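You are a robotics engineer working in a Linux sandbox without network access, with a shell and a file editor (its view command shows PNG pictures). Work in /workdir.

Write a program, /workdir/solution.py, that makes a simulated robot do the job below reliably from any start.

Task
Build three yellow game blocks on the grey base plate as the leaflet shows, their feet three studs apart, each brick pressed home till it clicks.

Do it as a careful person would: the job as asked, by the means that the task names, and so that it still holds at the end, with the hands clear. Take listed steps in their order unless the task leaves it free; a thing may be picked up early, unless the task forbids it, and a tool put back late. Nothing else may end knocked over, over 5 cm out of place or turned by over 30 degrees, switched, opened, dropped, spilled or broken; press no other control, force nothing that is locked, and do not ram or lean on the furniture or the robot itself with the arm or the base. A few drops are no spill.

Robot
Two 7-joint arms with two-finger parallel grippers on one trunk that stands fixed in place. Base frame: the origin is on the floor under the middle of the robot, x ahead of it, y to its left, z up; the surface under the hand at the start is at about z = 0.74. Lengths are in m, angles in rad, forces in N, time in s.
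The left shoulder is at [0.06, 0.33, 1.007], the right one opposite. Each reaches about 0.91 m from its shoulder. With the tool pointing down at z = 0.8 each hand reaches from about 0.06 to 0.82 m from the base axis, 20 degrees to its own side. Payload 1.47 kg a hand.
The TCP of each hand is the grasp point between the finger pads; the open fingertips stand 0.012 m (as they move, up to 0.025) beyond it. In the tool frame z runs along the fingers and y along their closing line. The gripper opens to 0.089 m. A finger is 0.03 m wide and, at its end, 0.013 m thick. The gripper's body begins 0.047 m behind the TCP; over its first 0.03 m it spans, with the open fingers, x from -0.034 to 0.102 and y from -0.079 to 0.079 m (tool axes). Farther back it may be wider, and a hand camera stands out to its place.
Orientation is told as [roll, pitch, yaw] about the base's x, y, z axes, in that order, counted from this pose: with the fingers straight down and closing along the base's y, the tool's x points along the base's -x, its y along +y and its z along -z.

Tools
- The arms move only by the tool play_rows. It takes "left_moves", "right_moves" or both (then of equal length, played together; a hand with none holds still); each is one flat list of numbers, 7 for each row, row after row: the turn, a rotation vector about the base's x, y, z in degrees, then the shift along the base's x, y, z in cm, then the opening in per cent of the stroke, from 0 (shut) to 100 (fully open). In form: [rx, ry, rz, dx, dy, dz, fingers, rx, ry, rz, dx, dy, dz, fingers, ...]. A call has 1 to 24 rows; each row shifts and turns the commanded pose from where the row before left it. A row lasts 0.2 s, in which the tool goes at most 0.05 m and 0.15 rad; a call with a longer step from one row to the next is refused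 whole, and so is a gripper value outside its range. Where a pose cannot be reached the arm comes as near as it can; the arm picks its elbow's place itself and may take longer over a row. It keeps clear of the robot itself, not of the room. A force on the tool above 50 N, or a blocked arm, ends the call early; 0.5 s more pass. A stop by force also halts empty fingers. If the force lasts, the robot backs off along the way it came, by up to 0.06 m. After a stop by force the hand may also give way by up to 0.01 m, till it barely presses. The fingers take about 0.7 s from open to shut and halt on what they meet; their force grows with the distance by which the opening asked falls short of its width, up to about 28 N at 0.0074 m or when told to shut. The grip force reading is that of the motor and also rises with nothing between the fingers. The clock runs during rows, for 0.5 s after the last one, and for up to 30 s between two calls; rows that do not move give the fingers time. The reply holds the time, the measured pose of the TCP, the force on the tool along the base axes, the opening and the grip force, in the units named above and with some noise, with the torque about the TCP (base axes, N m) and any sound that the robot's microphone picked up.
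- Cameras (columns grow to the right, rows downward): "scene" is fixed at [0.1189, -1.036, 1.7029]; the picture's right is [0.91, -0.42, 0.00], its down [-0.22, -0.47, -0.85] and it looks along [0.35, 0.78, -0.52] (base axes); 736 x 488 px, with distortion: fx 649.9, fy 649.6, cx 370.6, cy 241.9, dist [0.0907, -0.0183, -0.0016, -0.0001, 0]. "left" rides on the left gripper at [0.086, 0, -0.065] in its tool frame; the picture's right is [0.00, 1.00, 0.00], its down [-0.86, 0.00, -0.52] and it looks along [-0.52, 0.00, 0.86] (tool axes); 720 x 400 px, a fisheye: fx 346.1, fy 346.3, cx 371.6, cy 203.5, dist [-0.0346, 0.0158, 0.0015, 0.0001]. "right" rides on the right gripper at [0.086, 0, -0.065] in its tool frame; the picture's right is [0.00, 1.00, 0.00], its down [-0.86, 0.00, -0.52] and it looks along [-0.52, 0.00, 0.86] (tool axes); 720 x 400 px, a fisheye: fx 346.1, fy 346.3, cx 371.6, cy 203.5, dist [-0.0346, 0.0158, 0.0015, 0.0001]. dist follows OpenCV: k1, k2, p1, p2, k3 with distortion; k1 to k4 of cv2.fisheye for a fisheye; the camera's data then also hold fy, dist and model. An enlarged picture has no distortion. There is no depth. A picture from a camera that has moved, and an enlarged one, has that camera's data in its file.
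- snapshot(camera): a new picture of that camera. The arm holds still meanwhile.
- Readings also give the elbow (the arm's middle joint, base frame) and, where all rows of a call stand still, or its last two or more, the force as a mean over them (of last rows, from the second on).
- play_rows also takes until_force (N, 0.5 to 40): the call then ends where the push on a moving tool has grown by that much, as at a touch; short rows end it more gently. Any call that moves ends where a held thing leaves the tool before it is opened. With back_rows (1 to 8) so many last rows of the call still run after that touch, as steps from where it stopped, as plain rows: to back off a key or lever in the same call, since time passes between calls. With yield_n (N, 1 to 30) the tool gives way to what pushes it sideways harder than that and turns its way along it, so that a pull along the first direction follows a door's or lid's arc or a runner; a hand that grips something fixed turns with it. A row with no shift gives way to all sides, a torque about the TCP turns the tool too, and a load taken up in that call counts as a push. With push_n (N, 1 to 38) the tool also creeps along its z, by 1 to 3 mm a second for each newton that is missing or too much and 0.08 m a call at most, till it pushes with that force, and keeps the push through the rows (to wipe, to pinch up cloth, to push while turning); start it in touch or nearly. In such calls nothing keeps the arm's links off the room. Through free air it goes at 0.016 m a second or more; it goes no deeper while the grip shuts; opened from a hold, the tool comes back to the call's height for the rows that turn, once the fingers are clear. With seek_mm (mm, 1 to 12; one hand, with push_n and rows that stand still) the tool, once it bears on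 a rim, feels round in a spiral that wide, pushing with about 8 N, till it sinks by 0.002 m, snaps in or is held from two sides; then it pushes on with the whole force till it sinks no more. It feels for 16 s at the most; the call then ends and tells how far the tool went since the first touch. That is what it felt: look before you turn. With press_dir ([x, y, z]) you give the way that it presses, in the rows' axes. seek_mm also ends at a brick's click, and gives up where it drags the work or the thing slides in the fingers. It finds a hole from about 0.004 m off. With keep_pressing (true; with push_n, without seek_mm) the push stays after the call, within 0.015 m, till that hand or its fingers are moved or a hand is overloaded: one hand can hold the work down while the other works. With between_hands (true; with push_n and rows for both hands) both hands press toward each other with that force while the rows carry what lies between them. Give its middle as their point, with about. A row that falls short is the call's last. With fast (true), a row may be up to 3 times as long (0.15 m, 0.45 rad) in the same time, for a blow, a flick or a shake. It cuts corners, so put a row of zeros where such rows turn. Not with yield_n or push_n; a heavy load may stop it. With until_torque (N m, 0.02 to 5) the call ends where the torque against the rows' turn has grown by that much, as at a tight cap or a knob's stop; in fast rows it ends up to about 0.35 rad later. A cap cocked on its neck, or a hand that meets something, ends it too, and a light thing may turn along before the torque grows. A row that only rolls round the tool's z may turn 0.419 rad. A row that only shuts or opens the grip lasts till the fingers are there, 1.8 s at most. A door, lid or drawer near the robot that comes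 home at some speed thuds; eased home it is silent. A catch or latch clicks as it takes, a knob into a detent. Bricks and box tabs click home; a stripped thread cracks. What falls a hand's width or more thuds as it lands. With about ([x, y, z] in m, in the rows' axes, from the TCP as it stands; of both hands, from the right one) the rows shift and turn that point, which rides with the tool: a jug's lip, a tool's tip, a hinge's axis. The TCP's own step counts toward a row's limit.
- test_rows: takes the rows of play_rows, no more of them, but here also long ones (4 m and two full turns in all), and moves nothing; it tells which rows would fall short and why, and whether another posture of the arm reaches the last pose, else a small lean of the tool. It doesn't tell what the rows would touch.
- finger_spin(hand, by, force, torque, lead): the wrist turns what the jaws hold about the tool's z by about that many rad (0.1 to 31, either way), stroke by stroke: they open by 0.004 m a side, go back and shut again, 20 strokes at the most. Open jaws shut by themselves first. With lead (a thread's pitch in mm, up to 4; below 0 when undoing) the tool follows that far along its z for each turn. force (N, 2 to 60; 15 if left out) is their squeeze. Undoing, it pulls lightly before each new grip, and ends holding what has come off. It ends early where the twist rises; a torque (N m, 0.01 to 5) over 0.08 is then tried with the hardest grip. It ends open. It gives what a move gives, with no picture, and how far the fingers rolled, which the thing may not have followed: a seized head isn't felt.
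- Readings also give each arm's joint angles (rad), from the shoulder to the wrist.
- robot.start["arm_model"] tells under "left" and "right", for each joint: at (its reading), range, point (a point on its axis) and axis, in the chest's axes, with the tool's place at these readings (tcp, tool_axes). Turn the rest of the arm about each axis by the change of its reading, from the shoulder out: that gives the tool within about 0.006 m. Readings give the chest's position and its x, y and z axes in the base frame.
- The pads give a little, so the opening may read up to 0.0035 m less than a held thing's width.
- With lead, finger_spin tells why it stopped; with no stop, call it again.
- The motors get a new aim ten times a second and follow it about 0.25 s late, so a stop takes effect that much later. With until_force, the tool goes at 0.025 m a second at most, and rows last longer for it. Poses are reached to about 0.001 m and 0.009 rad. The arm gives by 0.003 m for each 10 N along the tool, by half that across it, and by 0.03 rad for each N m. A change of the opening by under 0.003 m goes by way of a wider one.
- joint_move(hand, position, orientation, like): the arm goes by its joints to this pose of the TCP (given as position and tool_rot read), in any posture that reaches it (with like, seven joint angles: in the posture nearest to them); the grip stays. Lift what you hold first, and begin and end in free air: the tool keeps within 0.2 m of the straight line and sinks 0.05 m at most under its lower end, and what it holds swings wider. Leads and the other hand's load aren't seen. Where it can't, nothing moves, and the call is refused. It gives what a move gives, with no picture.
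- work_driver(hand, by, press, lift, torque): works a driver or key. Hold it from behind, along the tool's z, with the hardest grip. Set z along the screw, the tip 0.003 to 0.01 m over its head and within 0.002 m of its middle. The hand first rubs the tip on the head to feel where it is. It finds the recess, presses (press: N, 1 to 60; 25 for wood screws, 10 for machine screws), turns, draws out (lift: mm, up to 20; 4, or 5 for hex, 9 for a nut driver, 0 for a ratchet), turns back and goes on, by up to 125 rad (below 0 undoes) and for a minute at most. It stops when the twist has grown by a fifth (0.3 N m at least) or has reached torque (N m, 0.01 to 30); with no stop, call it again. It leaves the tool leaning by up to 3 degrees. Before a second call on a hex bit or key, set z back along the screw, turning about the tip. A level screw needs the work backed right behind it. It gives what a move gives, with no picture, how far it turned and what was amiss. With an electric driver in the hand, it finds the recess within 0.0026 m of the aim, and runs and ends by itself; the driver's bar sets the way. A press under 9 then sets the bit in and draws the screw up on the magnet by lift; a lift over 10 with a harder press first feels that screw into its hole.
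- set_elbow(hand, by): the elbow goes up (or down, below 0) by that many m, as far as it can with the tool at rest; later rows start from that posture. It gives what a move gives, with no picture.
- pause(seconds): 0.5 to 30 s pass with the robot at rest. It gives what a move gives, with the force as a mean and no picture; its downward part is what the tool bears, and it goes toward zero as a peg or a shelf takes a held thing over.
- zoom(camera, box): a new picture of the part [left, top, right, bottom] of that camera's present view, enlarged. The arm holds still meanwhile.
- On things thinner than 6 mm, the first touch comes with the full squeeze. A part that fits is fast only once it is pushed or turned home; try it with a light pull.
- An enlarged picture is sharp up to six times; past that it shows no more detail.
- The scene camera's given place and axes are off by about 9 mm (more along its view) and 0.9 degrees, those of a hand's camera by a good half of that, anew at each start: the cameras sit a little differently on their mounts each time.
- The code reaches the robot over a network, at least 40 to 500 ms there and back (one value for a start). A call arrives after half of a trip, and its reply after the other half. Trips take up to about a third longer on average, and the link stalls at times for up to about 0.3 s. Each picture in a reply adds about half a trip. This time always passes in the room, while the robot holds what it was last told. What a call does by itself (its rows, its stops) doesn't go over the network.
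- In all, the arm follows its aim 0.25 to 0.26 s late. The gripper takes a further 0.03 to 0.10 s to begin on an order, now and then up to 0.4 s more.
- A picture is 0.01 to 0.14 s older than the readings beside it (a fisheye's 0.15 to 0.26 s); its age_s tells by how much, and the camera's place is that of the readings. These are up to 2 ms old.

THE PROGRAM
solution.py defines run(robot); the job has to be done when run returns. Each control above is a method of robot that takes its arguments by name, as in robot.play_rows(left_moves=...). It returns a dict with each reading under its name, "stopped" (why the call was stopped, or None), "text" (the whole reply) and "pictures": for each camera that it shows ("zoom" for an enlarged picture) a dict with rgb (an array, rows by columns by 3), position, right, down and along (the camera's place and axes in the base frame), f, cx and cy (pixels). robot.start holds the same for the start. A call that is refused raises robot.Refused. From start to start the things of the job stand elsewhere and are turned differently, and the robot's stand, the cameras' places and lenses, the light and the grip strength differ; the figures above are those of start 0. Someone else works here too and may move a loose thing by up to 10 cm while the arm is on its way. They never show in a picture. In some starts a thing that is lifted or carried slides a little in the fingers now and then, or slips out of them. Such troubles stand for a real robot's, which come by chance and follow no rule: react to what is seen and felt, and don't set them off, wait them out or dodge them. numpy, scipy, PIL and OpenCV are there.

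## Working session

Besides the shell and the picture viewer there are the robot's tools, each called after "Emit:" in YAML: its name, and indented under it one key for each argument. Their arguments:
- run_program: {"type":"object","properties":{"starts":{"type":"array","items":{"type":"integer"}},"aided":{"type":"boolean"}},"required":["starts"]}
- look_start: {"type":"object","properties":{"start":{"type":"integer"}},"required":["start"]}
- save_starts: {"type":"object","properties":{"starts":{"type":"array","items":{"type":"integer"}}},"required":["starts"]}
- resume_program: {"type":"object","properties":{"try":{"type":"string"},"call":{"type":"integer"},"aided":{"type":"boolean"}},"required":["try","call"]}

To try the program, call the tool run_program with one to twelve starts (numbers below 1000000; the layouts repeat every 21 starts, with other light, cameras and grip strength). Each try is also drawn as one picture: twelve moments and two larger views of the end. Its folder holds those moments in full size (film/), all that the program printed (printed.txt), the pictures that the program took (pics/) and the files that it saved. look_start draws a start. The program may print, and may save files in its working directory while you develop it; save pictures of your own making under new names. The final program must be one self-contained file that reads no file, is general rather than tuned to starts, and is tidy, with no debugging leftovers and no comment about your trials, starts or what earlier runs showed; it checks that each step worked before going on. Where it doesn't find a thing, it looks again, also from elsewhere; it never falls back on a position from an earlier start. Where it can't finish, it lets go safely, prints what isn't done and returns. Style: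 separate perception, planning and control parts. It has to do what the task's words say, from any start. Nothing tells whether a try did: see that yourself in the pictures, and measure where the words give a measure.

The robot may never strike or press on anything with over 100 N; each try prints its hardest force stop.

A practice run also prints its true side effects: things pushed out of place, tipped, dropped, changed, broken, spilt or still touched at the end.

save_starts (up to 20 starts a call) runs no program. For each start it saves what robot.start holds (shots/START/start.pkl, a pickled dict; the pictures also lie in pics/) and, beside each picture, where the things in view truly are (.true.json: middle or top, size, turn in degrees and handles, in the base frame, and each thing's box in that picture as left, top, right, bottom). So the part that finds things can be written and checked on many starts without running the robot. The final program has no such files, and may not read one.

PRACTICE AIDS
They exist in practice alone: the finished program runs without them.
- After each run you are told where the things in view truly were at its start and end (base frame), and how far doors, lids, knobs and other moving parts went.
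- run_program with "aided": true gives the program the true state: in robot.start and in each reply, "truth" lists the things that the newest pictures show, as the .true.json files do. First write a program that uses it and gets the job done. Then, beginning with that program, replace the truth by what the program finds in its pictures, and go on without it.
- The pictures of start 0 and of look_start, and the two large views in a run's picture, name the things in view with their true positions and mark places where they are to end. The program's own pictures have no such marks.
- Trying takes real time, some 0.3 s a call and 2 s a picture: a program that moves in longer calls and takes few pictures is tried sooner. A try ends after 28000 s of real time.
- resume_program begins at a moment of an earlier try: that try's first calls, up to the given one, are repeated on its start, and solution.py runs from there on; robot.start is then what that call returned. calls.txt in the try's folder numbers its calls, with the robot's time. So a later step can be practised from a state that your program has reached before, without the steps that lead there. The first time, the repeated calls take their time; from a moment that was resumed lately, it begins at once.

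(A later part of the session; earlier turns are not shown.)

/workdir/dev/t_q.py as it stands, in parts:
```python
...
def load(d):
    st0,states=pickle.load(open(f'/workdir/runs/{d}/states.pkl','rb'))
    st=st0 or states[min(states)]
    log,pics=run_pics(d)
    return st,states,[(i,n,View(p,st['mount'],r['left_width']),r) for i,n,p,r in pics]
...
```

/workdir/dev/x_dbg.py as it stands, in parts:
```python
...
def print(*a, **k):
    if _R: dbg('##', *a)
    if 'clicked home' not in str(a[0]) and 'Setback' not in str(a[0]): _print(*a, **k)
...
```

View /workdir/pics/v.png

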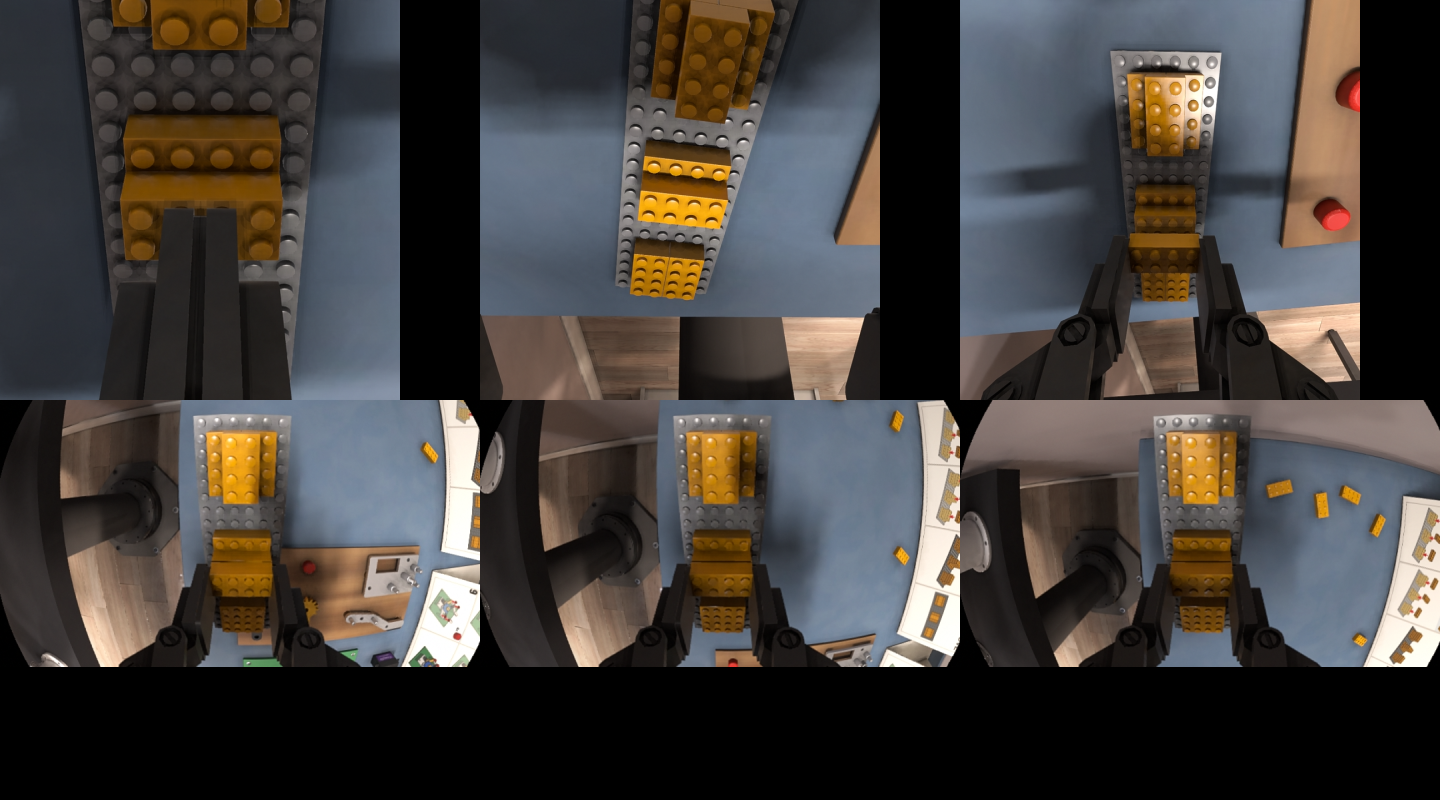

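```bash
cd /workdir; python3 - <<'E'
import pickle,numpy as np
log=pickle.load(open('runs/028_start21/log.pkl','rb'))
for i in (374,376,415,416,417,421):
    r=log[i][2]; print(i,r['left_position'],r['left_contact_force'],r['left_ft_torque'],r.get('left_mean force'),[l for l in r['text'].split('\n') if 'heard' in l])
E
cat dev/f5_ctl.py; awk '$1 ~ /^6[6-9][0-9]\// || $1 ~ /^7[0-3][0-9]\//' runs/028_start28/dbg.txt | cut -c1-220
```

```text
374 [0.5586, 0.0742, 0.7813] [-0.2, 0.6, -0.2] [0.01, 0.03, -0.03] [0.24, 0.16, 0.09] []
376 [0.5589, 0.0742, 0.7809] [-2.0, 0.0, 11.9] [0.04, 0.05, -0.01] [-1.54, 0.33, 11.42] []
415 [0.5515, 0.0752, 0.7905] [0.0, -0.6, 0.8] [-0.02, -0.03, 0.01] None []
416 [0.5515, 0.075, 0.7905] [0.6, -0.8, -0.3] [0.01, 0.05, 0.03] [-0.39, 0.22, 0.55] []
417 [0.5515, 0.075, 0.7905] [0.2, 0.4, -0.1] [-0.05, -0.03, -0.03] [0.04, 0.39, -0.22] []
421 [0.5295, 0.0188, 0.929] [0.7, 0.4, 0.8] [-0.03, -0.01, 0.01] [0.15, -0.03, -0.35] []


# ============================================================================================
# Control
# ============================================================================================

class Setback(Exception):
    """A step did not work out; the job looks again and carries on."""


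class Arm:
    """The left arm, its gripper and its camera."""

    ROW_SHIFT, ROW_TURN, ROWS_PER_CALL = 0.045, 0.14, 24
    STILL = np.zeros(6)

    def __init__(self, robot):
        self.robot = robot
        self.mount = NOMINAL_MOUNT
        self.lens = Lens(robot.start["pictures"]["left"])
        self.opening = STROKE
        self.bias = np.zeros(3)
        self.clicks = 0
        self._read(robot.start)

    def _call(self, control, **arguments):
        try:
            self._read(control(**arguments))
        except self.robot.Refused as refusal:
            raise Setback(f"a move was refused: {refusal}") from None

    def _read(self, reply):
        rotation = Rotation.from_euler("xyz", reply["left_tool_rot"]).as_matrix() @ TOOL_DOWN
        self.reading = pose(reply["left_position"], rotation)
        self.joints = np.array(reply["left_joint angles"])
        self.width = reply["left_width"]
        self.grip_force = reply["left_gripper_force"]
        self.force = np.array(reply.get("left_mean force", reply["left_contact_force"]))
        self.stopped = reply["stopped"]
        self.at_rest = False
        self.clicks += any(line.startswith("heard") and "click" in line for line in reply["text"].split("\n"))

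    @property
    def tool(self):
        """The tool's pose as the camera's data would give it; the readings are a little off that."""
        return pose(self.bias) @ self.reading

    # ---- pictures

    def look(self):
        """A picture with the camera's whole field."""
        self.wait()
        return self._view(self.robot.snapshot(camera="left")["pictures"]["left"])

    def zoom(self, point, radius):
        """An enlarged picture of what lies within radius of point, as far as the camera's field allows."""
        self.wait()
        q = apply(inverse(self.tool @ self.mount), point)
        focal, centre, size = self.lens.focal[0], self.lens.centre, self.lens.size
        half = min(focal * np.arctan2(radius, np.linalg.norm(q)), size[1] / 2 - 1)
        middle = np.clip(self.lens.project(q),
                         (centre[0] - 0.8 * focal + half, half), (centre[0] + 0.8 * focal - half, size[1] - half))
        box = [int(v) for v in (*(middle - half), *(middle + half))]
        return self._view(self.robot.zoom(camera="left", box=box)["pictures"]["zoom"])

    def _view(self, picture):
        view = View(picture, self.mount, self.width)
        self.bias = self.bias + 0.3 * (view.tool - self.tool)[:3, 3]
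        return view

    # ---- moves

    def play(self, steps, openings=None, **options):
        """Play steps (shift and rotation vector); openings may give each its own opening."""
        openings = [self.opening] * len(steps) if openings is None else openings
        rows = [[*np.degrees(step[3:]), *(100 * step[:3]), min(100, 100 * opening / STROKE)]
                for step, opening in zip(steps, openings)]
        self.opening = openings[-1]
        for first in range(0, len(rows), self.ROWS_PER_CALL):
            moves = [float(v) for row in rows[first:first + self.ROWS_PER_CALL] for v in row]
            self._call(self.robot.play_rows, left_moves=moves, **options)
            if self.stopped:
                break

    def follow(self, poses, opening=None):
        """Go through the poses at speed, easing in and out; the opening changes once under way."""
        steps = np.array([step_between(A, B) for A, B in zip(poses, poses[1:])])
        effort = np.maximum(np.linalg.norm(steps[:, :3], axis=1) / self.ROW_SHIFT,
                            np.linalg.norm(steps[:, 3:], axis=1) / self.ROW_TURN) + 1e-9
        passed = np.concatenate([[0], np.cumsum(effort)])
        count = int(np.ceil(passed[-1]))
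        marks = np.array([0, *(np.arange(count) + 0.5) / count, 1]) * passed[-1]
        stops = []
        for mark in marks:
            k = min(np.searchsorted(passed, mark, side="right") - 1, len(steps) - 1)
            part = steps[k] * (mark - passed[k]) / effort[k]
            stops.append(pose(poses[k][:3, 3] + part[:3], turn(part[3:]) @ poses[k][:3, :3]))
        rows = [*(step_between(A, B) for A, B in zip(stops, stops[1:])), self.STILL]
        openings = [self.opening if opening is None or k < 3 else opening for k in range(len(rows) + 1)]
        self.play([*rows, self.STILL], openings)
        if self.stopped:
            raise Setback(self.stopped)

    def drive(self, legs, opening=None):
        """Go along the legs of a planned way."""
        for posture, poses in legs:
            if posture is not None:
                self.settle_at(poses[0], posture)
            self.follow(poses, opening)

    def feel_to(self, goal, force):
        """Go slowly to goal; True if a touch of that force ended the move."""
        step = step_between(self.tool, goal)
        count = 1 + int(max(np.linalg.norm(step[:3]) / self.ROW_SHIFT, np.linalg.norm(step[3:]) / self.ROW_TURN))
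        self.play([step / count] * count, until_force=force)
        return bool(self.stopped)

    def settle_at(self, goal, posture=None):
        """Go to goal by the joints, which is the arm's finest way, and end near the posture."""
        posture = self.joints if posture is None else posture
        angles = Rotation.from_matrix(goal[:3, :3] @ TOOL_DOWN.T).as_euler("xyz")
        self._call(self.robot.joint_move, hand="left", position=(goal[:3, 3] - self.bias).tolist(),
                   orientation=angles.tolist(), like=posture.tolist())
        if self.stopped:
            raise Setback(self.stopped)

    def nudge(self, steps):
        """A short move in touch with the work; rows that may yield are followed more exactly."""
        self.play([*steps, *[self.STILL] * 3], yield_n=30)
        if self.stopped:
            raise Setback(self.stopped)

    def set_opening(self, opening):
        self.play([self.STILL], [opening])

    def wait(self):
        """Let the arm come to rest, if it has moved."""
        if not self.at_rest:
            self._call(self.robot.pause, seconds=0.5)
            self.at_rest = True


def park_right_arm(robot):
    """Take the right hand out of the left one's way."""
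    shift = np.array([0.40, -0.38, 1.05]) - robot.start["right_position"]
    count = 1 + int(np.linalg.norm(shift) / 0.04)
    robot.play_rows(right_moves=[0, 0, 0, *(float(v) for v in 100 * shift / count), 100] * count)
660/117 915s    try [-0.53 -0.25  1.43 -0.  ] [-0.01 -0.1   0.06] -1.175
663/117 918s    try [ 0.27 -0.19  1.43 -0.  ] [ 0.05  0.06 -0.13] -1.171
664/118 918s    plate q 0.77 [ 0.04 -0.31  0.  ][-0.   -0.   -0.01] 904
664/118 918s    seat q 0.60 [-0.02  0.12  1.39][-0.    0.   -0.24] guess [0.04 0.05 1.39][-0.06 -0.14  0.01]
665/118 921s    pre [-1.81  0.08 12.15] 13 [ 0.23 -0.16  1.31][-0.03  0.03  0.12]
670/119 926s    plate q 0.79 [ 0.01 -0.31  0.  ][-0.    0.    0.02] 958
670/119 926s    seat q 0.75 [-0.    0.26  1.4 ][-0.    0.   -0.07] guess [-0.31 -0.01  1.4 ][ 0.    0.   -0.02]
674/119 934s    press [-1.74 -0.19 27.4 ] 0  [-0.32  0.34 -0.  ][-0.11  0.06  0.1 ]
675/119 936s    press [-2.46 -0.29 33.85] 0  [-0.31  0.24 -0.  ][-0.29  0.11  0.16]
676/119 937s    press [-1.71  0.4  34.96] 0  [-0.32  0.44 -0.  ][-0.    0.11  0.05]
677/119 939s    press [-2.39 -1.1  41.25] 0  [-0.03  0.56  0.4 ][-0.11 -0.    0.05]
678/119 940s    press [-2.32 -0.94 44.82] 0  [-0.02  0.46  0.4 ][-0.29 -0.    0.05]
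679/119 942s ## Brick 14 may not be home.
690/122 959s    plate q 0.59 [ 0.25  0.09 -0.  ][0.   0.   0.09] 2156
690/122 959s    level [-0.11 -0.1   0.05][-0.    0.   -0.06]
690/122 959s    found True [528.05 332.63 777.97] tilt 2
690/122 959s    resolve True [ 0.07 -0.1   1.4  -0.02]
693/123 967s    plate q 0.79 [-0.02  0.23  0.  ][-0.   -0.    0.05] 1049
693/123 967s    seat q 0.74 [-0.08 -0.35  1.4 ][ 0.   -0.   -0.33] guess [-0.23 -0.02  1.4 ][ 0.   -0.   -0.05]
697/123 974s    press [-2.54 -0.45 26.09] 0  [ 0.2  -0.05  0.67][-0.17 -0.11  0.04]
698/123 976s    press [-1.65 -1.25 30.96] 1  [0.17 0.44 1.87][0.11 0.   0.04]
701/124 979s    plate q 0.83 [-0.05  0.59  0.  ][-0.    0.   -0.01] 473
701/124 979s    seat q 0.80 [ 0.04 -0.12 -0.  ][ 0.  -0.   0.7] guess [-0.59 -0.05 -0.  ][-0.   -0.    0.01]
701/124 979s ## Brick 14 clicked home.
701/124 979s ## Setback at brick 15: a brick can be neither gripped nor shoved.
717/128 1006s    located [np.float64(0.691), np.float64(0.593)] [528.   322.   739.77][ 0.  0. 93.]
717/128 1006s stock 1 unsure 0 unaccounted 0 [527.43 332.38 739.77][-0.   -0.   93.11]
717/128 1006s ## Setback at brick 15: a brick can be neither gripped nor shoved.
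733/132 1032s    located [np.float64(0.668), np.float64(0.555)] [530.   334.   739.77][ 0.  0. 93.]
733/132 1032s stock 1 unsure 0 unaccounted 0 [527.82 332.13 739.77][-0.   -0.   93.11]
733/132 1032s ## Setback at brick 15: a brick can be neither gripped nor shoved.
```

```bash
cd /workdir; cat dev/f3b_find.py dev/f3c_plate.py
```

```text
class TopView:
    """One view unrolled on the work area: where it is yellow, and where it is grey and studded."""

    YELLOW = 0.36

    def __init__(self, scene, view, boxes=(), step=0.001):
        self.raster = scene.room.raster(step, rim=0.03)
        self.inside = scene.room.depth(self.raster.xy) > 0.003
        hidden = view.hidden(boxes, scene.slack)
        features = np.dstack([view.yellowness, view.log[..., 1]])
        low, seen_low = view.unroll(features, self.raster.at(scene.table_z + 0.002), hidden)
        high, seen_high = view.unroll(view.yellowness, self.raster.at(scene.table_z + 0.008), hidden)
        self.seen = seen_low & seen_high & self.inside
        self.table_tint = np.percentile(low[self.seen, 0], 15) if self.seen.any() else 0.0
        self.tint, self.brightness = low[..., 0] - self.table_tint, low[..., 1]
        self.yellow = (np.minimum(low[..., 0], high) - self.table_tint > self.YELLOW) & self.seen

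    def plate_evidence(self):
        """Above zero where the plate may be, below zero on the bare table, zero where nothing tells."""
        step = self.raster.step
        detail = np.abs(self.brightness - cv2.GaussianBlur(self.brightness, (0, 0), 0.002 / step))
        studded = np.clip(cv2.GaussianBlur(detail, (0, 0), 0.003 / step) / 0.015 - 1, -1, 1)
        grey = np.clip((self.tint - 0.11) / 0.06, -1, 1)
        bricks = cv2.dilate((self.tint > 0.4).astype(np.uint8), np.ones((5, 5), np.uint8)) > 0
        return ((studded + grey) / 2 * (self.seen & ~bricks)).astype(np.float32)


def best_rectangle(raster, evidence, size, rim, yaws):
    """Where a rectangle best covers the evidence and its surroundings don't: a score up to 1, x, y, yaw."""
    best = (-np.inf,)
    for yaw in yaws:
        reach = np.hypot(*size[:2]) / 2 + 1.5 * rim
        inner = raster.rectangle(size, yaw, reach)
        ring = raster.rectangle(size + 2 * rim, yaw, reach) - inner
        scores = cv2.filter2D(evidence, -1, (inner - ring) / inner.sum(), borderType=cv2.BORDER_CONSTANT)
        row, column = np.unravel_index(scores.argmax(), scores.shape)
        best = max(best, (scores[row, column], raster.x[row], raster.y[column], yaw))
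    return best


GOOD_FIT = 0.4


def brick_quality(outline, brick):
    """How well a brick's edges fit; where its studs are large enough to tell, they have to fit too."""
    quality = outline.quality(brick, ~outline.on_stud)
    if outline.view.scale(brick[:3, 3]) * STUD_RADIUS > 6 and outline.on_stud.sum() > 30:
        quality = min(quality, 2 * outline.quality(brick, outline.on_stud))
    return quality


def fit_brick(view, guess, boxes, reach, yaws=(0.0,)):
    """The pose of a brick near guess, at the same height and tilt, and how well it fits."""
    outline = Outline(view, guess, ONE_BRICK, boxes)
    if len(outline) < 40:
        return guess, 0.0
    scale = view.scale(guess[:3, 3])
    brick = best_shift(outline, guess, reach, reach / 4, yaws, int(np.clip(round(0.0005 * scale), 1, 2)))
    outline = Outline(view, brick, ONE_BRICK, boxes)
    brick = fit_pose([outline], brick, ON_THE_TABLE, (max(3, round(0.0007 * scale)), 3, 2, 2))
    return brick, brick_quality(outline, brick)


class BrickFinder:
    """Finds the loose bricks in one view."""

    def __init__(self, scene, view, boxes=()):
        self.scene, self.view = scene, view
        self.boxes = [*scene.built_boxes(0.002), *boxes]
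        self.top = TopView(scene, view, self.boxes)

    def guesses(self):
        """Rough poses of whatever is yellow, taken for bricks that stand upright."""
        raster = self.top.raster
        count, labels, stats, _ = cv2.connectedComponentsWithStats(self.top.yellow.astype(np.uint8))
        for label in range(1, count):
            column, row, columns, rows, area = stats[label]
            window = np.s_[max(0, row - 20):row + rows + 20, max(0, column - 20):column + columns + 20]
            blob, part = (labels[window] == label).astype(np.float32), raster.part(window)
            while area > 90:
                _, x, y, yaw = best_rectangle(part, blob, BRICK, 0.002, np.arange(0, np.pi, np.pi / 18))
                guess = flat_pose(x, y, self.scene.table_z, yaw)
                covered = BRICK_SHAPE.box(guess).distance(part.at(self.scene.table_z + 0.005)) < 0.006
                if blob[covered].sum() <= 90:
                    break
                blob[covered] = 0
                area = blob.sum()
                yield guess

    def refine(self, guess):
        return fit_brick(self.view, guess, self.boxes, 0.003, np.radians([-8, -4, 0, 4, 8]))

    def sees_all_of(self, brick):
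        corners = BRICK_SHAPE.box(brick, 0.002).corners()
        return self.view.shows(corners, [box.moved(np.eye(4), 0.001) for box in self.boxes]).all()


def slide_of(view, held):
    """How far the held brick appears to be from its pose held in the tool frame."""
    before = view.tool @ held
    after = best_shift(Outline(view, before, ONE_BRICK), before, 0.002, 0.0005, [0.0], 1)
    outline = Outline(view, after, ONE_BRICK)
    after = fit_pose([outline], after, ANYHOW)
    if brick_quality(outline, after) < GOOD_FIT:
        return np.inf
    moved = np.linalg.norm(outline.pixels(after)[0] - outline.pixels(before)[0], axis=1)
    return np.percentile(moved, 90) / view.scale(before[:3, 3])


def stud_miss(error):
    """How far the outer studs miss their places when a brick is off by x, y, z and yaw."""
    x, y, _, yaw = np.abs(error)
    return np.hypot(x + yaw * PITCH / 2, y + yaw * 1.5 * PITCH)


class PlateFinder:
    """Finds the plate, with what is built on it, in one view."""

    GOOD = 0.22

    def __init__(self, scene, view, boxes=()):
        self.scene, self.view = scene, view
        self.boxes = boxes

    @staticmethod
    def search(scene, views):
        """The rough pose of the plate anywhere in the views, or None."""
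        tops = [TopView(scene, view, step=0.002) for view in views]
        evidence = sum(top.plate_evidence() for top in tops) / np.maximum(1, sum(1 * top.seen for top in tops))
        score, x, y, yaw = best_rectangle(tops[0].raster, evidence.astype(np.float32), PLATE, 0.008,
                                          np.arange(0, np.pi, np.pi / 60))
        return flat_pose(x, y, scene.table_z, yaw) if score > 0.2 else None

    def outline(self, plate):
        return Outline(self.view, plate, self.scene.parts(), self.boxes)

    def on_the_studs(self, guess, heights):
        """The pose near guess at which the studs match, give or take whole studs."""
        outline = self.outline(guess)
        blur = max(1, round(0.0005 * self.view.scale(guess[:3, 3])))
        sight = (self.view.eye - guess[:3, 3]) / (self.view.eye - guess[:3, 3])[2]
        poses = [best_shift(outline, pose(height * sight) @ guess, PITCH / 2, 0.0008,
                            np.radians(np.arange(-3, 3.1, 0.75)), blur) for height in heights]
        return max(poses, key=lambda T: outline.scores(T, T[None], blur)[0])

    def counted(self, plate):
        """The pose moved by whole studs to where the plate's ends and the bricks on it match too."""
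        for _ in range(6):
            outline = self.outline(plate)
            typical = max(self.GOOD, np.percentile(outline.agreement(plate), 60))
            poses = [plate @ pose((u * PITCH, v * PITCH, 0))
                     for u, v in ((0, 0), (1, 0), (-1, 0), (0, 1), (0, -1), (2, 0), (-2, 0))]
            gains = [(outline.agreement(T) - typical / 2) @ self.view.shows(apply(T, outline.points), self.boxes)
                     for T in poses]
            if max(gains) < gains[0] + 6 * typical:
                break
            plate = poses[np.argmax(gains)]
        return plate

    def track(self, plate, spread=ON_THE_TABLE):
        """The pose fitted to the edges near plate, and how well it fits."""
        outline = self.outline(plate)
        if len(outline) < 100:
            return plate, 0.0
        plate = fit_pose([outline], plate, spread, (4, 3, 2, 2))
        return plate, outline.quality(plate)

    def follow(self, plate):
        """The pose of the plate after it may have been dragged a little, or None."""
        if len(self.outline(plate)) < 100:
            return None
        plate, quality = self.track(best_shift(self.outline(plate), plate, 0.002, 0.0004, [0.0], 2))
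        return plate if quality > 2 * self.GOOD else self.find(plate)

    def find(self, guess, calibrated=True):
        """The pose of the plate within some millimetres of guess, or None."""
        if len(self.outline(guess)) < 100:
            return None
        spread = ON_THE_TABLE if calibrated else ANYHOW
        plate = self.on_the_studs(guess, [0.0] if calibrated else np.arange(-0.012, 0.013, 0.003))
        plate, quality = self.track(self.counted(self.track(plate, spread)[0]), spread)
        return plate if quality > self.GOOD else None


def calibrate(sightings, table_z):
    """The camera's mount, the table's height, the plate's pose and the largest misfit in metres.

    sightings are views from several sides, each with the plate's pose as fitted freely to it alone.
    """
    grid = np.array([(u, v, PLATE[2]) for u in np.linspace(-0.075, 0.075, 7) for v in (-0.02, 0.02)])
    marks = [grid[view.shows(apply(plate, grid))] for view, plate in sightings]
    pixels = [view.project(apply(plate, points)) for (view, plate), points in zip(sightings, marks)]
    first = sightings[0][1]
    spread = np.array([0.004] * 3 + [0.01] * 3 + [0.02, 0.02, 0.002, 0.1])

    def unpack(x):
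        return NOMINAL_MOUNT @ small_pose(x[:6]), flat_pose(*(x[6:] + (*first[:2, 3], table_z, yaw_of(first))))

    def misfits(x):
        mount, plate = unpack(x)
        return np.concatenate([(view.lens.project(apply(inverse(view.tool @ mount) @ plate, points)) - uv).ravel()
                               / view.scale(plate[:3, 3]) for (view, _), points, uv in zip(sightings, marks, pixels)])

    x = least_squares(lambda v: np.append(misfits(v * spread) / 0.0002, v), np.zeros(10)).x * spread
    mount, plate = unpack(x)
    return mount, plate, np.abs(misfits(x)).max()
```

```bash
cd /workdir; for s in 22:307 33:558 33:639; do r=${s%%:*}; c=${s##*:}; echo "== $r"; awk -v c=$c '{split($1,a,"/"); if (a[1]>=c-22 && a[1]<=c+16) print}' runs/028_start$r/dbg.txt | cut -c1-200; done; cat dev/t_plan.py; cat dev/f3a_room.py
```

```text
== 22
285/55 440s    try [-0.04  0.04  1.97  0.24] [ 0.13  0.14 -0.18] -1.066
286/56 440s    plate q 0.62 [0.1  0.84 0.  ][ 0.   -0.   -0.01] 238
286/56 440s    seat q 0.64 [-0.   -0.74  1.94][0.   0.   0.22] guess [ 0.01 -0.75  1.94][-0.22 -0.19  0.26]
289/56 444s    try [-0.62  0.13  1.36  0.25] [-0.14 -0.15 -0.46] -1.065
292/56 448s    try [-0.22  0.1   1.25 -0.26] [ 0.16 -0.03 -0.06] -1.061
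293/57 448s    plate q 0.70 [-0.26  0.06 -0.  ][-0.    0.   -0.46] 246
293/57 448s    seat q 0.59 [-0.04  0.22  1.15][0.   0.   0.22] guess [-0.01  0.23  1.15][-0.27 -0.17  0.24]
294/57 451s    pre [-0.54 -1.11 11.6 ] 5 [0.13 0.26 1.18][0.08 0.15 0.25]
299/58 457s    plate q 0.81 [ 0.27 -0.14  0.  ][ 0.   -0.    0.03] 439
299/58 457s    seat q 0.78 [-0.04 -0.06  1.4 ][0.   0.   0.03] guess [-0.28  0.11  1.4 ][-0.    0.   -0.03]
303/58 466s    press [ 0.89 -0.08 25.68] 0  [0.52 0.26 0.75][ 0.23 -0.23  0.24]
304/58 467s    press [ 2.11 -0.06 30.84] 1  [ 0.31 -0.03  1.75][ 0.12 -0.23  0.24]
307/59 471s    plate q 0.81 [-0.65  1.68 -0.  ][-0.    0.    0.22] 327
307/59 471s    seat q 0.63 [ 0.1  -0.27  0.  ][ 0.    0.   -1.36] guess [ 0.61 -1.9   0.  ][ 0.   -0.   -0.22]
307/59 471s ## Brick 6 may not be home.
320/62 495s    plate q 0.61 [-0.15  0.02  0.  ][-0.    0.   -0.02] 1883
320/62 495s    level [0.05 0.03 0.03][ 0.   -0.    0.02]
320/62 495s    found True [538.19 363.83 747.77] tilt 0
320/62 495s    resolve True [ 0.02 -0.03  0.03 -0.14]
320/62 495s ## Brick 6 is seen to be home.
320/62 495s take True [566.45 434.11 739.74][  0.   -0.  155.1] tool [566.45 434.11 766.81][-114.9    0. ] 0.042 0.00
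== 33
536/98 682s    try [-0.53 -0.03  1.3  -0.06] [-0.18  0.11  0.15] -1.072
537/99 682s    plate q 0.81 [ 0.52 -0.39 -0.  ][-0.   -0.   -0.11] 975
537/99 682s    seat q 0.64 [0.01 0.28 1.16][ 0.   -0.   -0.05] guess [0.02 0.24 1.16][-0.29  0.13  0.01]
540/99 685s    try [0.23 0.34 1.96 0.05] [ 0.25  0.15 -0.38] -1.056
543/99 688s    try [-0.15 -0.08  1.56  0.05] [ 0.    0.01 -0.17] -1.054
544/100 688s    plate q 0.76 [ 0.09 -0.32  0.  ][-0.    0.    0.01] 975
544/100 688s    seat q 0.68 [ 0.05 -0.05  1.57][-0.   -0.   -0.03] guess [ 0.05 -0.07  1.57][-0.29  0.13 -0.  ]
545/100 690s    pre [-1.04  0.27 10.31] 10 [-0.37 -0.08  0.96][0.11 0.09 0.04]
550/101 695s    plate q 0.81 [ 0.02 -0.78  0.  ][-0.    0.   -0.03] 1045
550/101 695s    seat q 0.77 [ 0.01 -0.05  1.4 ][-0.   -0.    0.09] guess [0.78 0.02 1.4 ][-0.   -0.    0.03]
554/101 702s    press [-0.58 -0.81 25.31] 0  [-0.12  0.11  0.47][-0.11  0.11 -0.11]
555/101 703s    press [ 0.53 -0.28 30.86] 1  [-0.14 -0.28  1.87][-0.11  0.11 -0.22]
558/102 706s    plate q 0.83 [ 0.16  2.31 -0.  ][-0.   -0.    0.08] 494
558/102 706s    seat q 0.19 [-1.46  0.13  0.  ][-0.   -0.    0.06] guess [-2.31  0.16  0.  ][ 0.   -0.   -0.08]
558/102 706s ## Brick 11 may not be home.
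569/105 722s    plate q 0.60 [ 0.02 -0.09  0.  ][ 0.   -0.    0.03] 2226
569/105 722s    level [-0.03 -0.04  0.14][-0.   -0.   -0.01]
569/105 722s    found True [580.67 269.31 766.78] tilt 0
569/105 722s    resolve True [-0.   -0.08 -0.24 -0.  ]
569/105 722s ## Brick 11 is seen to be home.
569/105 722s take False [700.13  99.   739.82][-0.    0.   70.74] tool [700.13  99.   767.31][70.74  0.  ] 0.026 0.00
== 33
618/113 784s    try [ 0.03  0.19  1.64 -0.05] [-0.22  0.3  -0.18] -0.993
619/114 784s    plate q 0.81 [-0.   -0.02  0.  ][ 0.   -0.    0.02] 514
619/114 784s    seat q 0.79 [0.26 0.11 1.82][0.   0.   0.04] guess [0.24 0.09 1.82][-0.12  0.08 -0.12]
622/114 788s    try [-0.5   0.04  1.6  -0.06] [-0.08  0.2   0.11] -1.011
625/114 790s    try [-0.5   0.04  1.5  -0.06] [ 0.15  0.1  -0.06] -1.009
626/115 790s    plate q 0.80 [-0.04 -0.27 -0.  ][0. 0. 0.] 506
626/115 790s    seat q 0.78 [-0.39  0.28  1.23][0.  0.  0.1] guess [-0.42  0.23  1.23][-0.12  0.09 -0.13]
629/115 794s    try [ 0.2  -0.46  1.32 -0.07] [0.24 0.03 0.66] -1.007
632/115 796s    try [-0.11 -0.28  1.42 -0.07] [-0.04  0.1   0.74] -1.005
633/116 796s    plate q 0.81 [ 0.05 -0.1  -0.  ][ 0.    0.   -0.02] 501
633/116 796s    seat q 0.80 [ 0.09 -0.25  1.21][0.  0.  0.1] guess [ 0.05 -0.24  1.21][-0.12  0.09 -0.1 ]
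634/116 799s    pre [-0.95 -0.62 10.56] 11 [-0.09 -0.24  1.26][ 0.26  0.08 -0.04]
639/117 804s    plate q 0.79 [-0.02  0.18  0.  ][ 0.   -0.   -0.04] 560
639/117 804s    seat q 0.84 [ 0.12 -0.57  1.4 ][0.   0.   0.43] guess [ 0.02 -0.14  1.4 ][-0.    0.    0.04]
639/117 804s ## Brick 12 may not be home.
652/120 824s    plate q 0.59 [ 0.1  -0.06 -0.  ][-0.   -0.    0.01] 2138
652/120 824s    level [-0.03 -0.02 -0.16][ 0.   -0.    0.01]
652/120 824s    found True [584.26 325.18 768.66] tilt 1
652/120 824s    resolve False [ 0.19 -0.62  1.64  0.16]
652/120 824s move [584.26 325.18 791.16][-93.04   0.  ] 0.016 0.026 0.00
from lib import *
import sys
def setup(s):
    st=start(s); kin=Kinematics(st); scene=Scene(); plan=Planner(kin,scene); gp=GraspPlanner(plan); scene.table_z=0.7398
    wall,front=BorderFinder([View(st['pictures']['left'],NOMINAL_MOUNT,STROKE)],0.74).corner()
    if s==6: wall.point[1]=0.568
    scene.room=Room(wall,front,Border(front.point+(0.43,0),np.array([-1.,0])),Border(wall.point-(0,0.46),np.array([0,1.])))
    T=truth(s); scene.plate=true_pose([t for t in T if 'plate' in t['name']][0]); scene.loose=[Brick(true_pose(t)) for t in T if 'brick' in t['name']]
    return kin,scene,plan,gp
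def dry(s,kin,scene,plan,gp):
    T0=plan.survey_poses()[0]; q=kin.posture(T0); out=[]; t0=time.time(); n=len(scene.loose)
    def go(T,w,below=None):
        nonlocal T0,q
        legs=plan.route(T0,q,T,w,below)
        if legs is None: out.append('X'); T0=T; q=kin.posture(T); return
        for posture,poses in legs:
            if posture is not None: q=posture
            for P in poses: q=kin.approach(P,q)
        T0=T
        if len(legs)>1: out.append("'")
        if below is not None: q=kin.approach(below,q); T0=below
    for slot in leaflet_slots()[:n]:
        for k in range(4):
            if not gp.is_open(slot,plan.obstacles(loose=False)): out.append('P'); break
            g=gp.to_build(slot,scene.loose,T0)
            if g:
                go(gp.look_pose(g),g.opening,g.tool); scene.loose.remove(g.brick)
                seat=next(gp.seats(slot,g.held,plan.obstacles())); T=scene.plate@seat@inverse(g.held); go(plan.raised(T,0.032,0.02),0.032,T)
                out.append('.'); break
            if not gp.is_open(slot,plan.obstacles()): out.append('B'); c=[min(scene.loose,key=lambda b:apart(b.pose,scene.plate@slot))]
            else: c=scene.loose
            g=gp.to_move(c,T0)
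            if g is None: out.append('!'+str([(b.middle[:2].round(3),round(float(scene.room.wall.depth(b.middle)),3),round(float(scene.room.leaflet.depth(b.middle)),3),round(np.degrees(yaw_of(b.pose)))) for b in c])); return ''.join(out)
            go(gp.look_pose(g),g.opening,g.tool); scene.loose.remove(g.brick)
            sp=gp.free_spot(g.held,g.span,T0)
            if sp is None: out.append('S'); return ''.join(out)
            T=sp.tool; go(plan.raised(T,g.span,0.03),g.span,T); scene.loose.append(sp.brick); out.append('m(%.2f)'%g.cost)
        scene.built.append(slot)
    return ''.join(out)+' %d %.1fs'%(n,time.time()-t0)
if __name__=='__main__':
    for s in map(int,sys.argv[1:]):
        a=setup(s); sc=a[1]; P=sc.plate
        print(s,'plate x %.2f wall %.3f leaf %.3f yaw %d'%(P[0,3],sc.room.wall.depth(P[:3,3]),sc.room.leaflet.depth(P[:3,3]),np.degrees(yaw_of(P))),dry(s,*a),flush=True)


# ============================================================================================
# Perception: the work area, the plate and the bricks
# ============================================================================================

@dataclass
class Border:
    """A straight border of the work area; inward is its unit normal in the table's plane."""
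    point: np.ndarray
    inward: np.ndarray

    def depth(self, points):
        return (np.asarray(points)[..., :2] - self.point) @ self.inward


@dataclass
class Room:
    """The work area lies between the wall, the table's front edge, the leaflet and a parts board."""
    wall: Border
    front: Border
    leaflet: Border
    board: Border

    def depth(self, points):
        return np.min([b.depth(points) for b in (self.wall, self.front, self.leaflet, self.board)], axis=0)

    def raster(self, step, rim=0.0):
        low = (self.front.point[0] - rim, self.board.point[1] - rim)
        return Raster(low, (self.leaflet.point[0] + 0.03 + rim, self.wall.point[1] + rim), step)


class BorderFinder:
    """Finds the straight lines at which the blue table top ends."""

    def __init__(self, views, table_z):
        self.raster = Raster((0.15, -0.3), (1.15, 0.85), 0.002)
        middle = (np.abs(self.raster.xy - (0.62, 0.25)) < (0.12, 0.18)).all(axis=-1)
        self.tops = []
        for view in views:
            colour = np.dstack([view.log[..., 2] - view.log[..., 0], 0.15 * view.log[..., 1]])
            values, seen = view.unroll(colour, self.raster.at(table_z), view.hidden(slack=0.005))
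            if (seen & middle).sum() > 500:
                likeness = values[..., 0] - np.abs(values[..., 1] - np.median(values[seen & middle, 1]))
                self.tops.append(np.where(seen, likeness, np.nan).astype(np.float32))

    def border(self, inward, across, along, askew):
        """The line across which the table's colour begins over most of the stretch along, or None."""
        inward = np.array(inward, float)
        sideways, middle = np.abs(inward[::-1]), np.mean(along)
        offsets = np.arange(*across, 0.002)[:, None, None] * np.abs(inward) + middle * sideways
        stretch = np.arange(along[0] - middle, along[1] - middle, 0.005)[None, :, None]
        best, best_rise = None, 0.06
        for angle in np.linspace(-askew, askew, 21) if self.tops else ():
            R = turn(UP * angle)[:2, :2]
            line, normal = offsets + stretch * (R @ sideways), R @ inward
            rises = np.concatenate([sum(np.sign(d) * sample(top, self.raster.pixels(line + d * normal)) / 2
                                        for d in (-0.006, -0.002, 0.002, 0.006)) for top in self.tops], axis=1)
            count = np.isfinite(rises).sum(axis=1)
            rise = np.sort(rises, axis=1)[np.arange(len(rises)), count // 4]
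            rise = np.where(count > stretch.size // 4, rise, 0)
            if rise.max() > best_rise:
                best, best_rise = Border(offsets[rise.argmax(), 0], normal), rise.max()
        return best

    def corner(self):
        """The wall's side of the table and its front edge, or None."""
        wall = self.border((0, -1), (0.35, 0.8), (0.48, 0.82), 0.06)
        front = wall and self.border((1, 0), (0.2, 0.6), wall.point[1] - np.array([0.45, 0.02]), 0.06)
        return front and (wall, front)

    def room(self):
        corner = self.corner()
        if corner is None:
            return None
        left, near = corner[0].point[1], corner[1].point[0]
        leaflet = self.border((-1, 0), (near + 0.25, near + 0.6), (left - 0.38, left - 0.06), 0.2)
        board = self.border((0, 1), (left - 0.58, left - 0.3), (near + 0.09, near + 0.35), 0.06)
        return leaflet and board and Room(*corner, leaflet, board)
```

```bash
cd /workdir; cat dev/f4a_kin.py; sed -n 1,213p dev/f1_geom.py
```

```text
# ============================================================================================
# Planning
# ============================================================================================

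class Kinematics:
    """The left arm's chain of joints.  Its swivel is the elbow's angle from upright, away from the wall."""

    JOINT_STIFFNESS = np.array([1300, 1300, 870, 870, 870, 700, 700.0])         # N m / rad
    TOOL_GIVE = np.array([0.00015, 0.00015, 0.0003])                            # m / N
    LIMIT_MARGINS = np.array([[0.2, 0.2, 0.2, 0.65, 0.75, 1.9, 0.2],            # they keep elbow and wrist bent
                              [-0.2, -0.2, -0.2, -0.1, -0.75, -0.2, -0.2]]).T
    HOME = np.array([0.95, 0.8, -0.9, 1.9, 0.8, 0.9, 0.0])
    UNFOLDING = np.array([0.05, 0.05, 0.85, 1.9, 0.05, 1.2, 1.8])     # the elbow comes over the shoulder here
    SWIVEL = 0.6

    def __init__(self, start):
        model = start["arm_model"]["left"]
        chest = pose(start["chest position"], np.array(start["chest axes"]).T)
        self.rest, self.limits = np.array(model["at"]), np.array(model["range"]) + self.LIMIT_MARGINS
        self.points = apply(chest, model["point"])
        self.axes = np.array(model["axis"]) @ chest[:3, :3].T
        self.axes /= np.linalg.norm(self.axes, axis=1, keepdims=True)
        self.tool = chest @ pose(model["tcp"], np.array(model["tool_axes"]).T)

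    def chain(self, joints):
        """The tool's pose, and a point on each joint's axis and that axis."""
        T, points, axes = np.eye(4), [], []
        for point, axis, angle in zip(self.points, self.axes, joints - self.rest):
            points.append(T[:3, :3] @ point + T[:3, 3])
            axes.append(T[:3, :3] @ axis)
            R = turn(axis * angle)
            T = T @ pose(point - R @ point, R)
        return T @ self.tool, np.array(points), np.array(axes)

    @staticmethod
    def jacobian(points, axes, at):
        return np.vstack([np.cross(axes, at - points).T, axes.T])

    @staticmethod
    def swivel(points):
        shoulder, elbow, wrist = points[[1, 3, 5]]
        inward = unit(np.cross(wrist - shoulder, UP))
        upward = unit(np.cross(inward, wrist - shoulder))
        return np.arctan2((elbow - shoulder) @ inward, (elbow - shoulder) @ upward)

    def approach(self, goal, joints, swivel=None):
        """The joint angles at goal, or None.  Without a swivel they change as little as they can."""
        joints = np.array(joints, float)
        for _ in range(12):
            tool, points, axes = self.chain(joints)
            error, J = step_between(tool, goal), self.jacobian(points, axes, tool[:3, 3])
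            if swivel is not None:
                line = unit(points[5] - points[1])
                sweep = np.cross(line, points[3] - points[1])
                error = np.append(error, wrap(swivel - self.swivel(points)) * (sweep @ sweep))
                J = np.vstack([J, sweep @ self.jacobian(points, axes, points[3])[:3] * (np.arange(7) < 3)])
            if np.abs(error).max() < 0.0005:
                return joints
            step = J.T @ np.linalg.solve(J @ J.T + 1e-5 * np.eye(len(J)), error)
            joints += step * min(1, 0.5 / np.abs(step).max())
        return None

    def posture(self, goal, swivel=SWIVEL):
        """The joint angles at goal with that swivel, or None if they come near their limits."""
        seed = self.HOME.copy()
        seed[6] += wrap(yaw_of(goal) - yaw_of(self.chain(seed)[0]))
        joints = self.approach(goal, seed, swivel)
        if joints is None:
            return None
        joints[6] = wrap(joints[6])
        return joints if self.within_limits(joints) else None

    def within_limits(self, joints, slack=0.0):
        return ((joints > self.limits[:, 0] - slack) & (joints < self.limits[:, 1] + slack)).all()

    def housings(self, joints):
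        """Middles and radii of balls round the parts of the elbow and the wrist that stand out."""
        _, points, axes = self.chain(joints)
        elbow, wrist, flange = points[[3, 5, 6]]
        forearm = wrist + axes[4] * ((elbow - wrist) @ axes[4])
        return (np.array([elbow + 0.09 * axes[3], forearm + 0.085 * axes[3], wrist + 0.06 * axes[5],
                          wrist + 0.055 * axes[5] + 0.08 * axes[4], flange + 0.11 * axes[6]]),
                np.array([0.065, 0.06, 0.055, 0.045, 0.05]))

    def give(self, joints, contact):
        """How far the tool is shifted and turned (six values) by each newton that pushes up at contact."""
        tool, points, axes = self.chain(joints)
        torques = self.jacobian(points, axes, contact)[2]
        give = self.jacobian(points, axes, tool[:3, 3]) @ (torques / self.JOINT_STIFFNESS)
        give[:3] += tool[:3, :3] @ (self.TOOL_GIVE * tool[2, :3])
        return give
"""Build three game blocks from yellow 2x4 bricks on the grey base plate, as the leaflet shows.

The left arm does the work, guided by its hand camera.  The file has five parts: geometry,
perception, planning, control and the job itself.  Lengths are in m and angles in rad.
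"""
import itertools
from dataclasses import dataclass

import cv2
import numpy as np
from scipy.optimize import least_squares
from scipy.spatial.transform import Rotation

# ============================================================================================
# Geometry
# ============================================================================================

PITCH = 0.008
STUD_RADIUS = 0.00234
STUD_HEIGHT = 0.0017
BRICK = np.array([0.0318, 0.0158, 0.0096])
PLATE = np.array([0.1598, 0.0478, 0.0032])
NOMINAL_TABLE_Z = 0.74

TOOL_DOWN = np.diag([-1.0, 1.0, -1.0])
UP = np.array([0.0, 0.0, 1.0])


def pose(position=(0, 0, 0), rotation=None):
    """A 4x4 transform."""
    T = np.eye(4)
    T[:3, 3] = position
    if rotation is not None:
        T[:3, :3] = rotation
    return T


def turn(rotvec):
    return cv2.Rodrigues(np.asarray(rotvec, float))[0]


def rotvec_of(R):
    return Rotation.from_matrix(R[:3, :3]).as_rotvec()


def flat_pose(x, y, z, yaw):
    return pose((x, y, z), turn([0, 0, yaw]))


def small_pose(v):
    """The transform of a shift v[:3] and a rotation vector v[3:]."""
    return pose(v[:3], turn(v[3:]))


def tool_pose(position, yaw, lean=0.0):
    """A tool pose with a level closing line.  A lean above zero swings the camera up."""
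    return pose(position, turn([0, 0, yaw]) @ TOOL_DOWN @ turn([0, lean, 0]))


def inverse(T):
    return pose(-T[:3, :3].T @ T[:3, 3], T[:3, :3].T)


def apply(T, points):
    return np.asarray(points) @ T[:3, :3].T + T[:3, 3]


def yaw_of(T):
    """The turn about the vertical, read from the y axis; it suits parts and the tool alike."""
    return np.arctan2(-T[0, 1], T[1, 1])


def wrap(angle, period=2 * np.pi):
    return (angle + period / 2) % period - period / 2


def lifted(T, height):
    return pose((0, 0, height)) @ T


def step_between(A, B):
    """The shift and the rotation vector, in the base's axes, that lead from pose A to pose B."""
    return np.concatenate([B[:3, 3] - A[:3, 3], rotvec_of(B[:3, :3] @ A[:3, :3].T)])


def pose_step(shift):
    """A step that only shifts."""
    return np.concatenate([shift, np.zeros(3)])


def flat_error(wanted, actual):
    """Where actual is in the frame of wanted: x, y, z and yaw."""
    error = inverse(wanted) @ actual
    return np.array([*error[:3, 3], yaw_of(error)])


def unit(v):
    return v / np.linalg.norm(v)


def apart(A, B):
    return np.linalg.norm(A[:3, 3] - B[:3, 3])


class Box:
    """A cuboid given by two opposite corners in a frame."""

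    SIGNS = np.array(list(itertools.product((-1, 1), repeat=3)))

    def __init__(self, low, high, frame=None):
        low, high = np.asarray(low, float), np.asarray(high, float)
        self.half = np.abs(high - low) / 2
        self.frame = (np.eye(4) if frame is None else frame) @ pose((low + high) / 2)

    @property
    def centre(self):
        return self.frame[:3, 3]

    def moved(self, T, grow=0.0):
        return Box(-self.half - grow, self.half + grow, T @ self.frame)

    def corners(self):
        return apply(self.frame, self.SIGNS * self.half)

    def skin(self, spacing):
        """Points all over the surface."""
        axes = [np.linspace(-1, 1, int(np.ceil(2 * h / spacing)) + 1) for h in self.half]
        grid = np.stack(np.meshgrid(*axes), axis=-1).reshape(-1, 3)
        return apply(self.frame, grid[np.abs(grid).max(axis=1) == 1] * self.half)

    def distance(self, points):
        """Signed distance of points from the surface."""
        q = np.abs(apply(inverse(self.frame), points)) - self.half
        return np.linalg.norm(np.maximum(q, 0), axis=-1) + np.minimum(q.max(axis=-1), 0)

    def hides(self, eye, points):
        """Which points lie behind the box as seen from eye."""
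        back = inverse(self.frame)
        origin = apply(back, eye)
        ray = apply(back, points) - origin
        ray = np.where(np.abs(ray) < 1e-9, 1e-9, ray)
        a, b = (-self.half - origin) / ray, (self.half - origin) / ray
        enter, leave = np.minimum(a, b).max(axis=-1), np.maximum(a, b).min(axis=-1)
        return (enter < leave) & (enter < 1) & (leave > 0)


class Shape:
    """A studded part, origin in the middle of its underside, with points on its edges.

    Each point has the edge's tangent and the normals of the two faces that meet there.
    """

    def __init__(self, size, columns, rows, spacing, per_stud):
        self.size = size
        parts = []
        centre, half = UP * size[2] / 2, size / 2
        for axis in range(3):
            i, j = (axis + 1) % 3, (axis + 2) % 3
            count = max(1, int(size[axis] / spacing))
            for si, sj in itertools.product((-1, 1), repeat=2):
                tangent, n1, n2 = np.eye(3)[axis], si * np.eye(3)[i], sj * np.eye(3)[j]
                for s in ((np.arange(count) + 0.5) / count - 0.5) * (size[axis] - 0.001):
                    parts.append((centre + (n1 + n2) * half + s * tangent, tangent, n1, n2, False))
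        for c, r, k in itertools.product(range(columns), range(rows), range(per_stud)):
            stud = np.array([(c - (columns - 1) / 2) * PITCH, (r - (rows - 1) / 2) * PITCH, size[2] + STUD_HEIGHT])
            out = turn(UP * (k + 0.5) * 2 * np.pi / per_stud)[:, 0]
            parts.append((stud + STUD_RADIUS * out, np.cross(UP, out), UP, UP, True))
        self.points, self.tangents, self.normal1, self.normal2, self.on_stud = map(np.array, zip(*parts))

    def box(self, T, grow=0.0, studs=False):
        x, y, z = self.size
        return Box((-x / 2 - grow, -y / 2 - grow, -grow),
                   (x / 2 + grow, y / 2 + grow, z + grow + studs * STUD_HEIGHT), T)


BRICK_SHAPE = Shape(BRICK, 4, 2, 0.001, 20)
PLATE_SHAPE = Shape(PLATE, 20, 6, 0.002, 12)
ONE_BRICK = [(BRICK_SHAPE, np.eye(4))]

STROKE = 0.089
PAD_HALF_WIDTH = 0.016
TIP_HEIGHT = 0.0025         # of the fingertips over the underside of the brick that they hold
CAMERA_BOX = Box((0.072, -0.015, -0.064), (0.113, 0.015, -0.101))
BODY_BOXES = [Box((-0.030, -0.054, -0.047), (0.030, 0.054, -0.090)),
              Box((-0.039, -0.056, -0.090), (0.039, 0.056, -0.186)),
              Box((-0.008, -0.088, -0.044), (0.008, 0.088, -0.090)),
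              Box((-0.059, -0.019, -0.082), (-0.030, 0.019, -0.121)),
              CAMERA_BOX]


def fingertip_reach(width):
    """How far the fingertips stand beyond the TCP at an opening; they swing on links."""
    return 0.055 * np.sqrt(1 - ((width - 0.018) / 0.11) ** 2) - 0.030


def finger_boxes(width):
    """Pads, fingers and their links in the tool frame."""
    gap, tip = width / 2, fingertip_reach(width)
    tiers = ((0.0065, tip, tip - 0.010), (0.0135, tip - 0.010, tip - 0.040), (0.034, tip - 0.040, -0.05))
    return [Box((-PAD_HALF_WIDTH, side * gap, low), (PAD_HALF_WIDTH, side * (gap + thick), high))
            for thick, low, high in tiers for side in (-1, 1)]


def leaflet_slots():
    """The places of the 15 bricks on the plate, in the order of the leaflet's steps.

    A block is a foot of two bricks side by side and a tower of three over the foot's seam.
    The middle block stands across the plate, the outer two along it.
    """
    blocks = [flat_pose(-7 * PITCH, 0, PLATE[2], 0), flat_pose(0, 0, PLATE[2], np.pi / 2),
              flat_pose(7 * PITCH, 0, PLATE[2], 0)]
    steps = [(0, PITCH, 0), (0, -PITCH, 0), *((0, 0, layer * BRICK[2]) for layer in (1, 2, 3))]
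    return [block @ pose(step) for step in steps for block in blocks]
```

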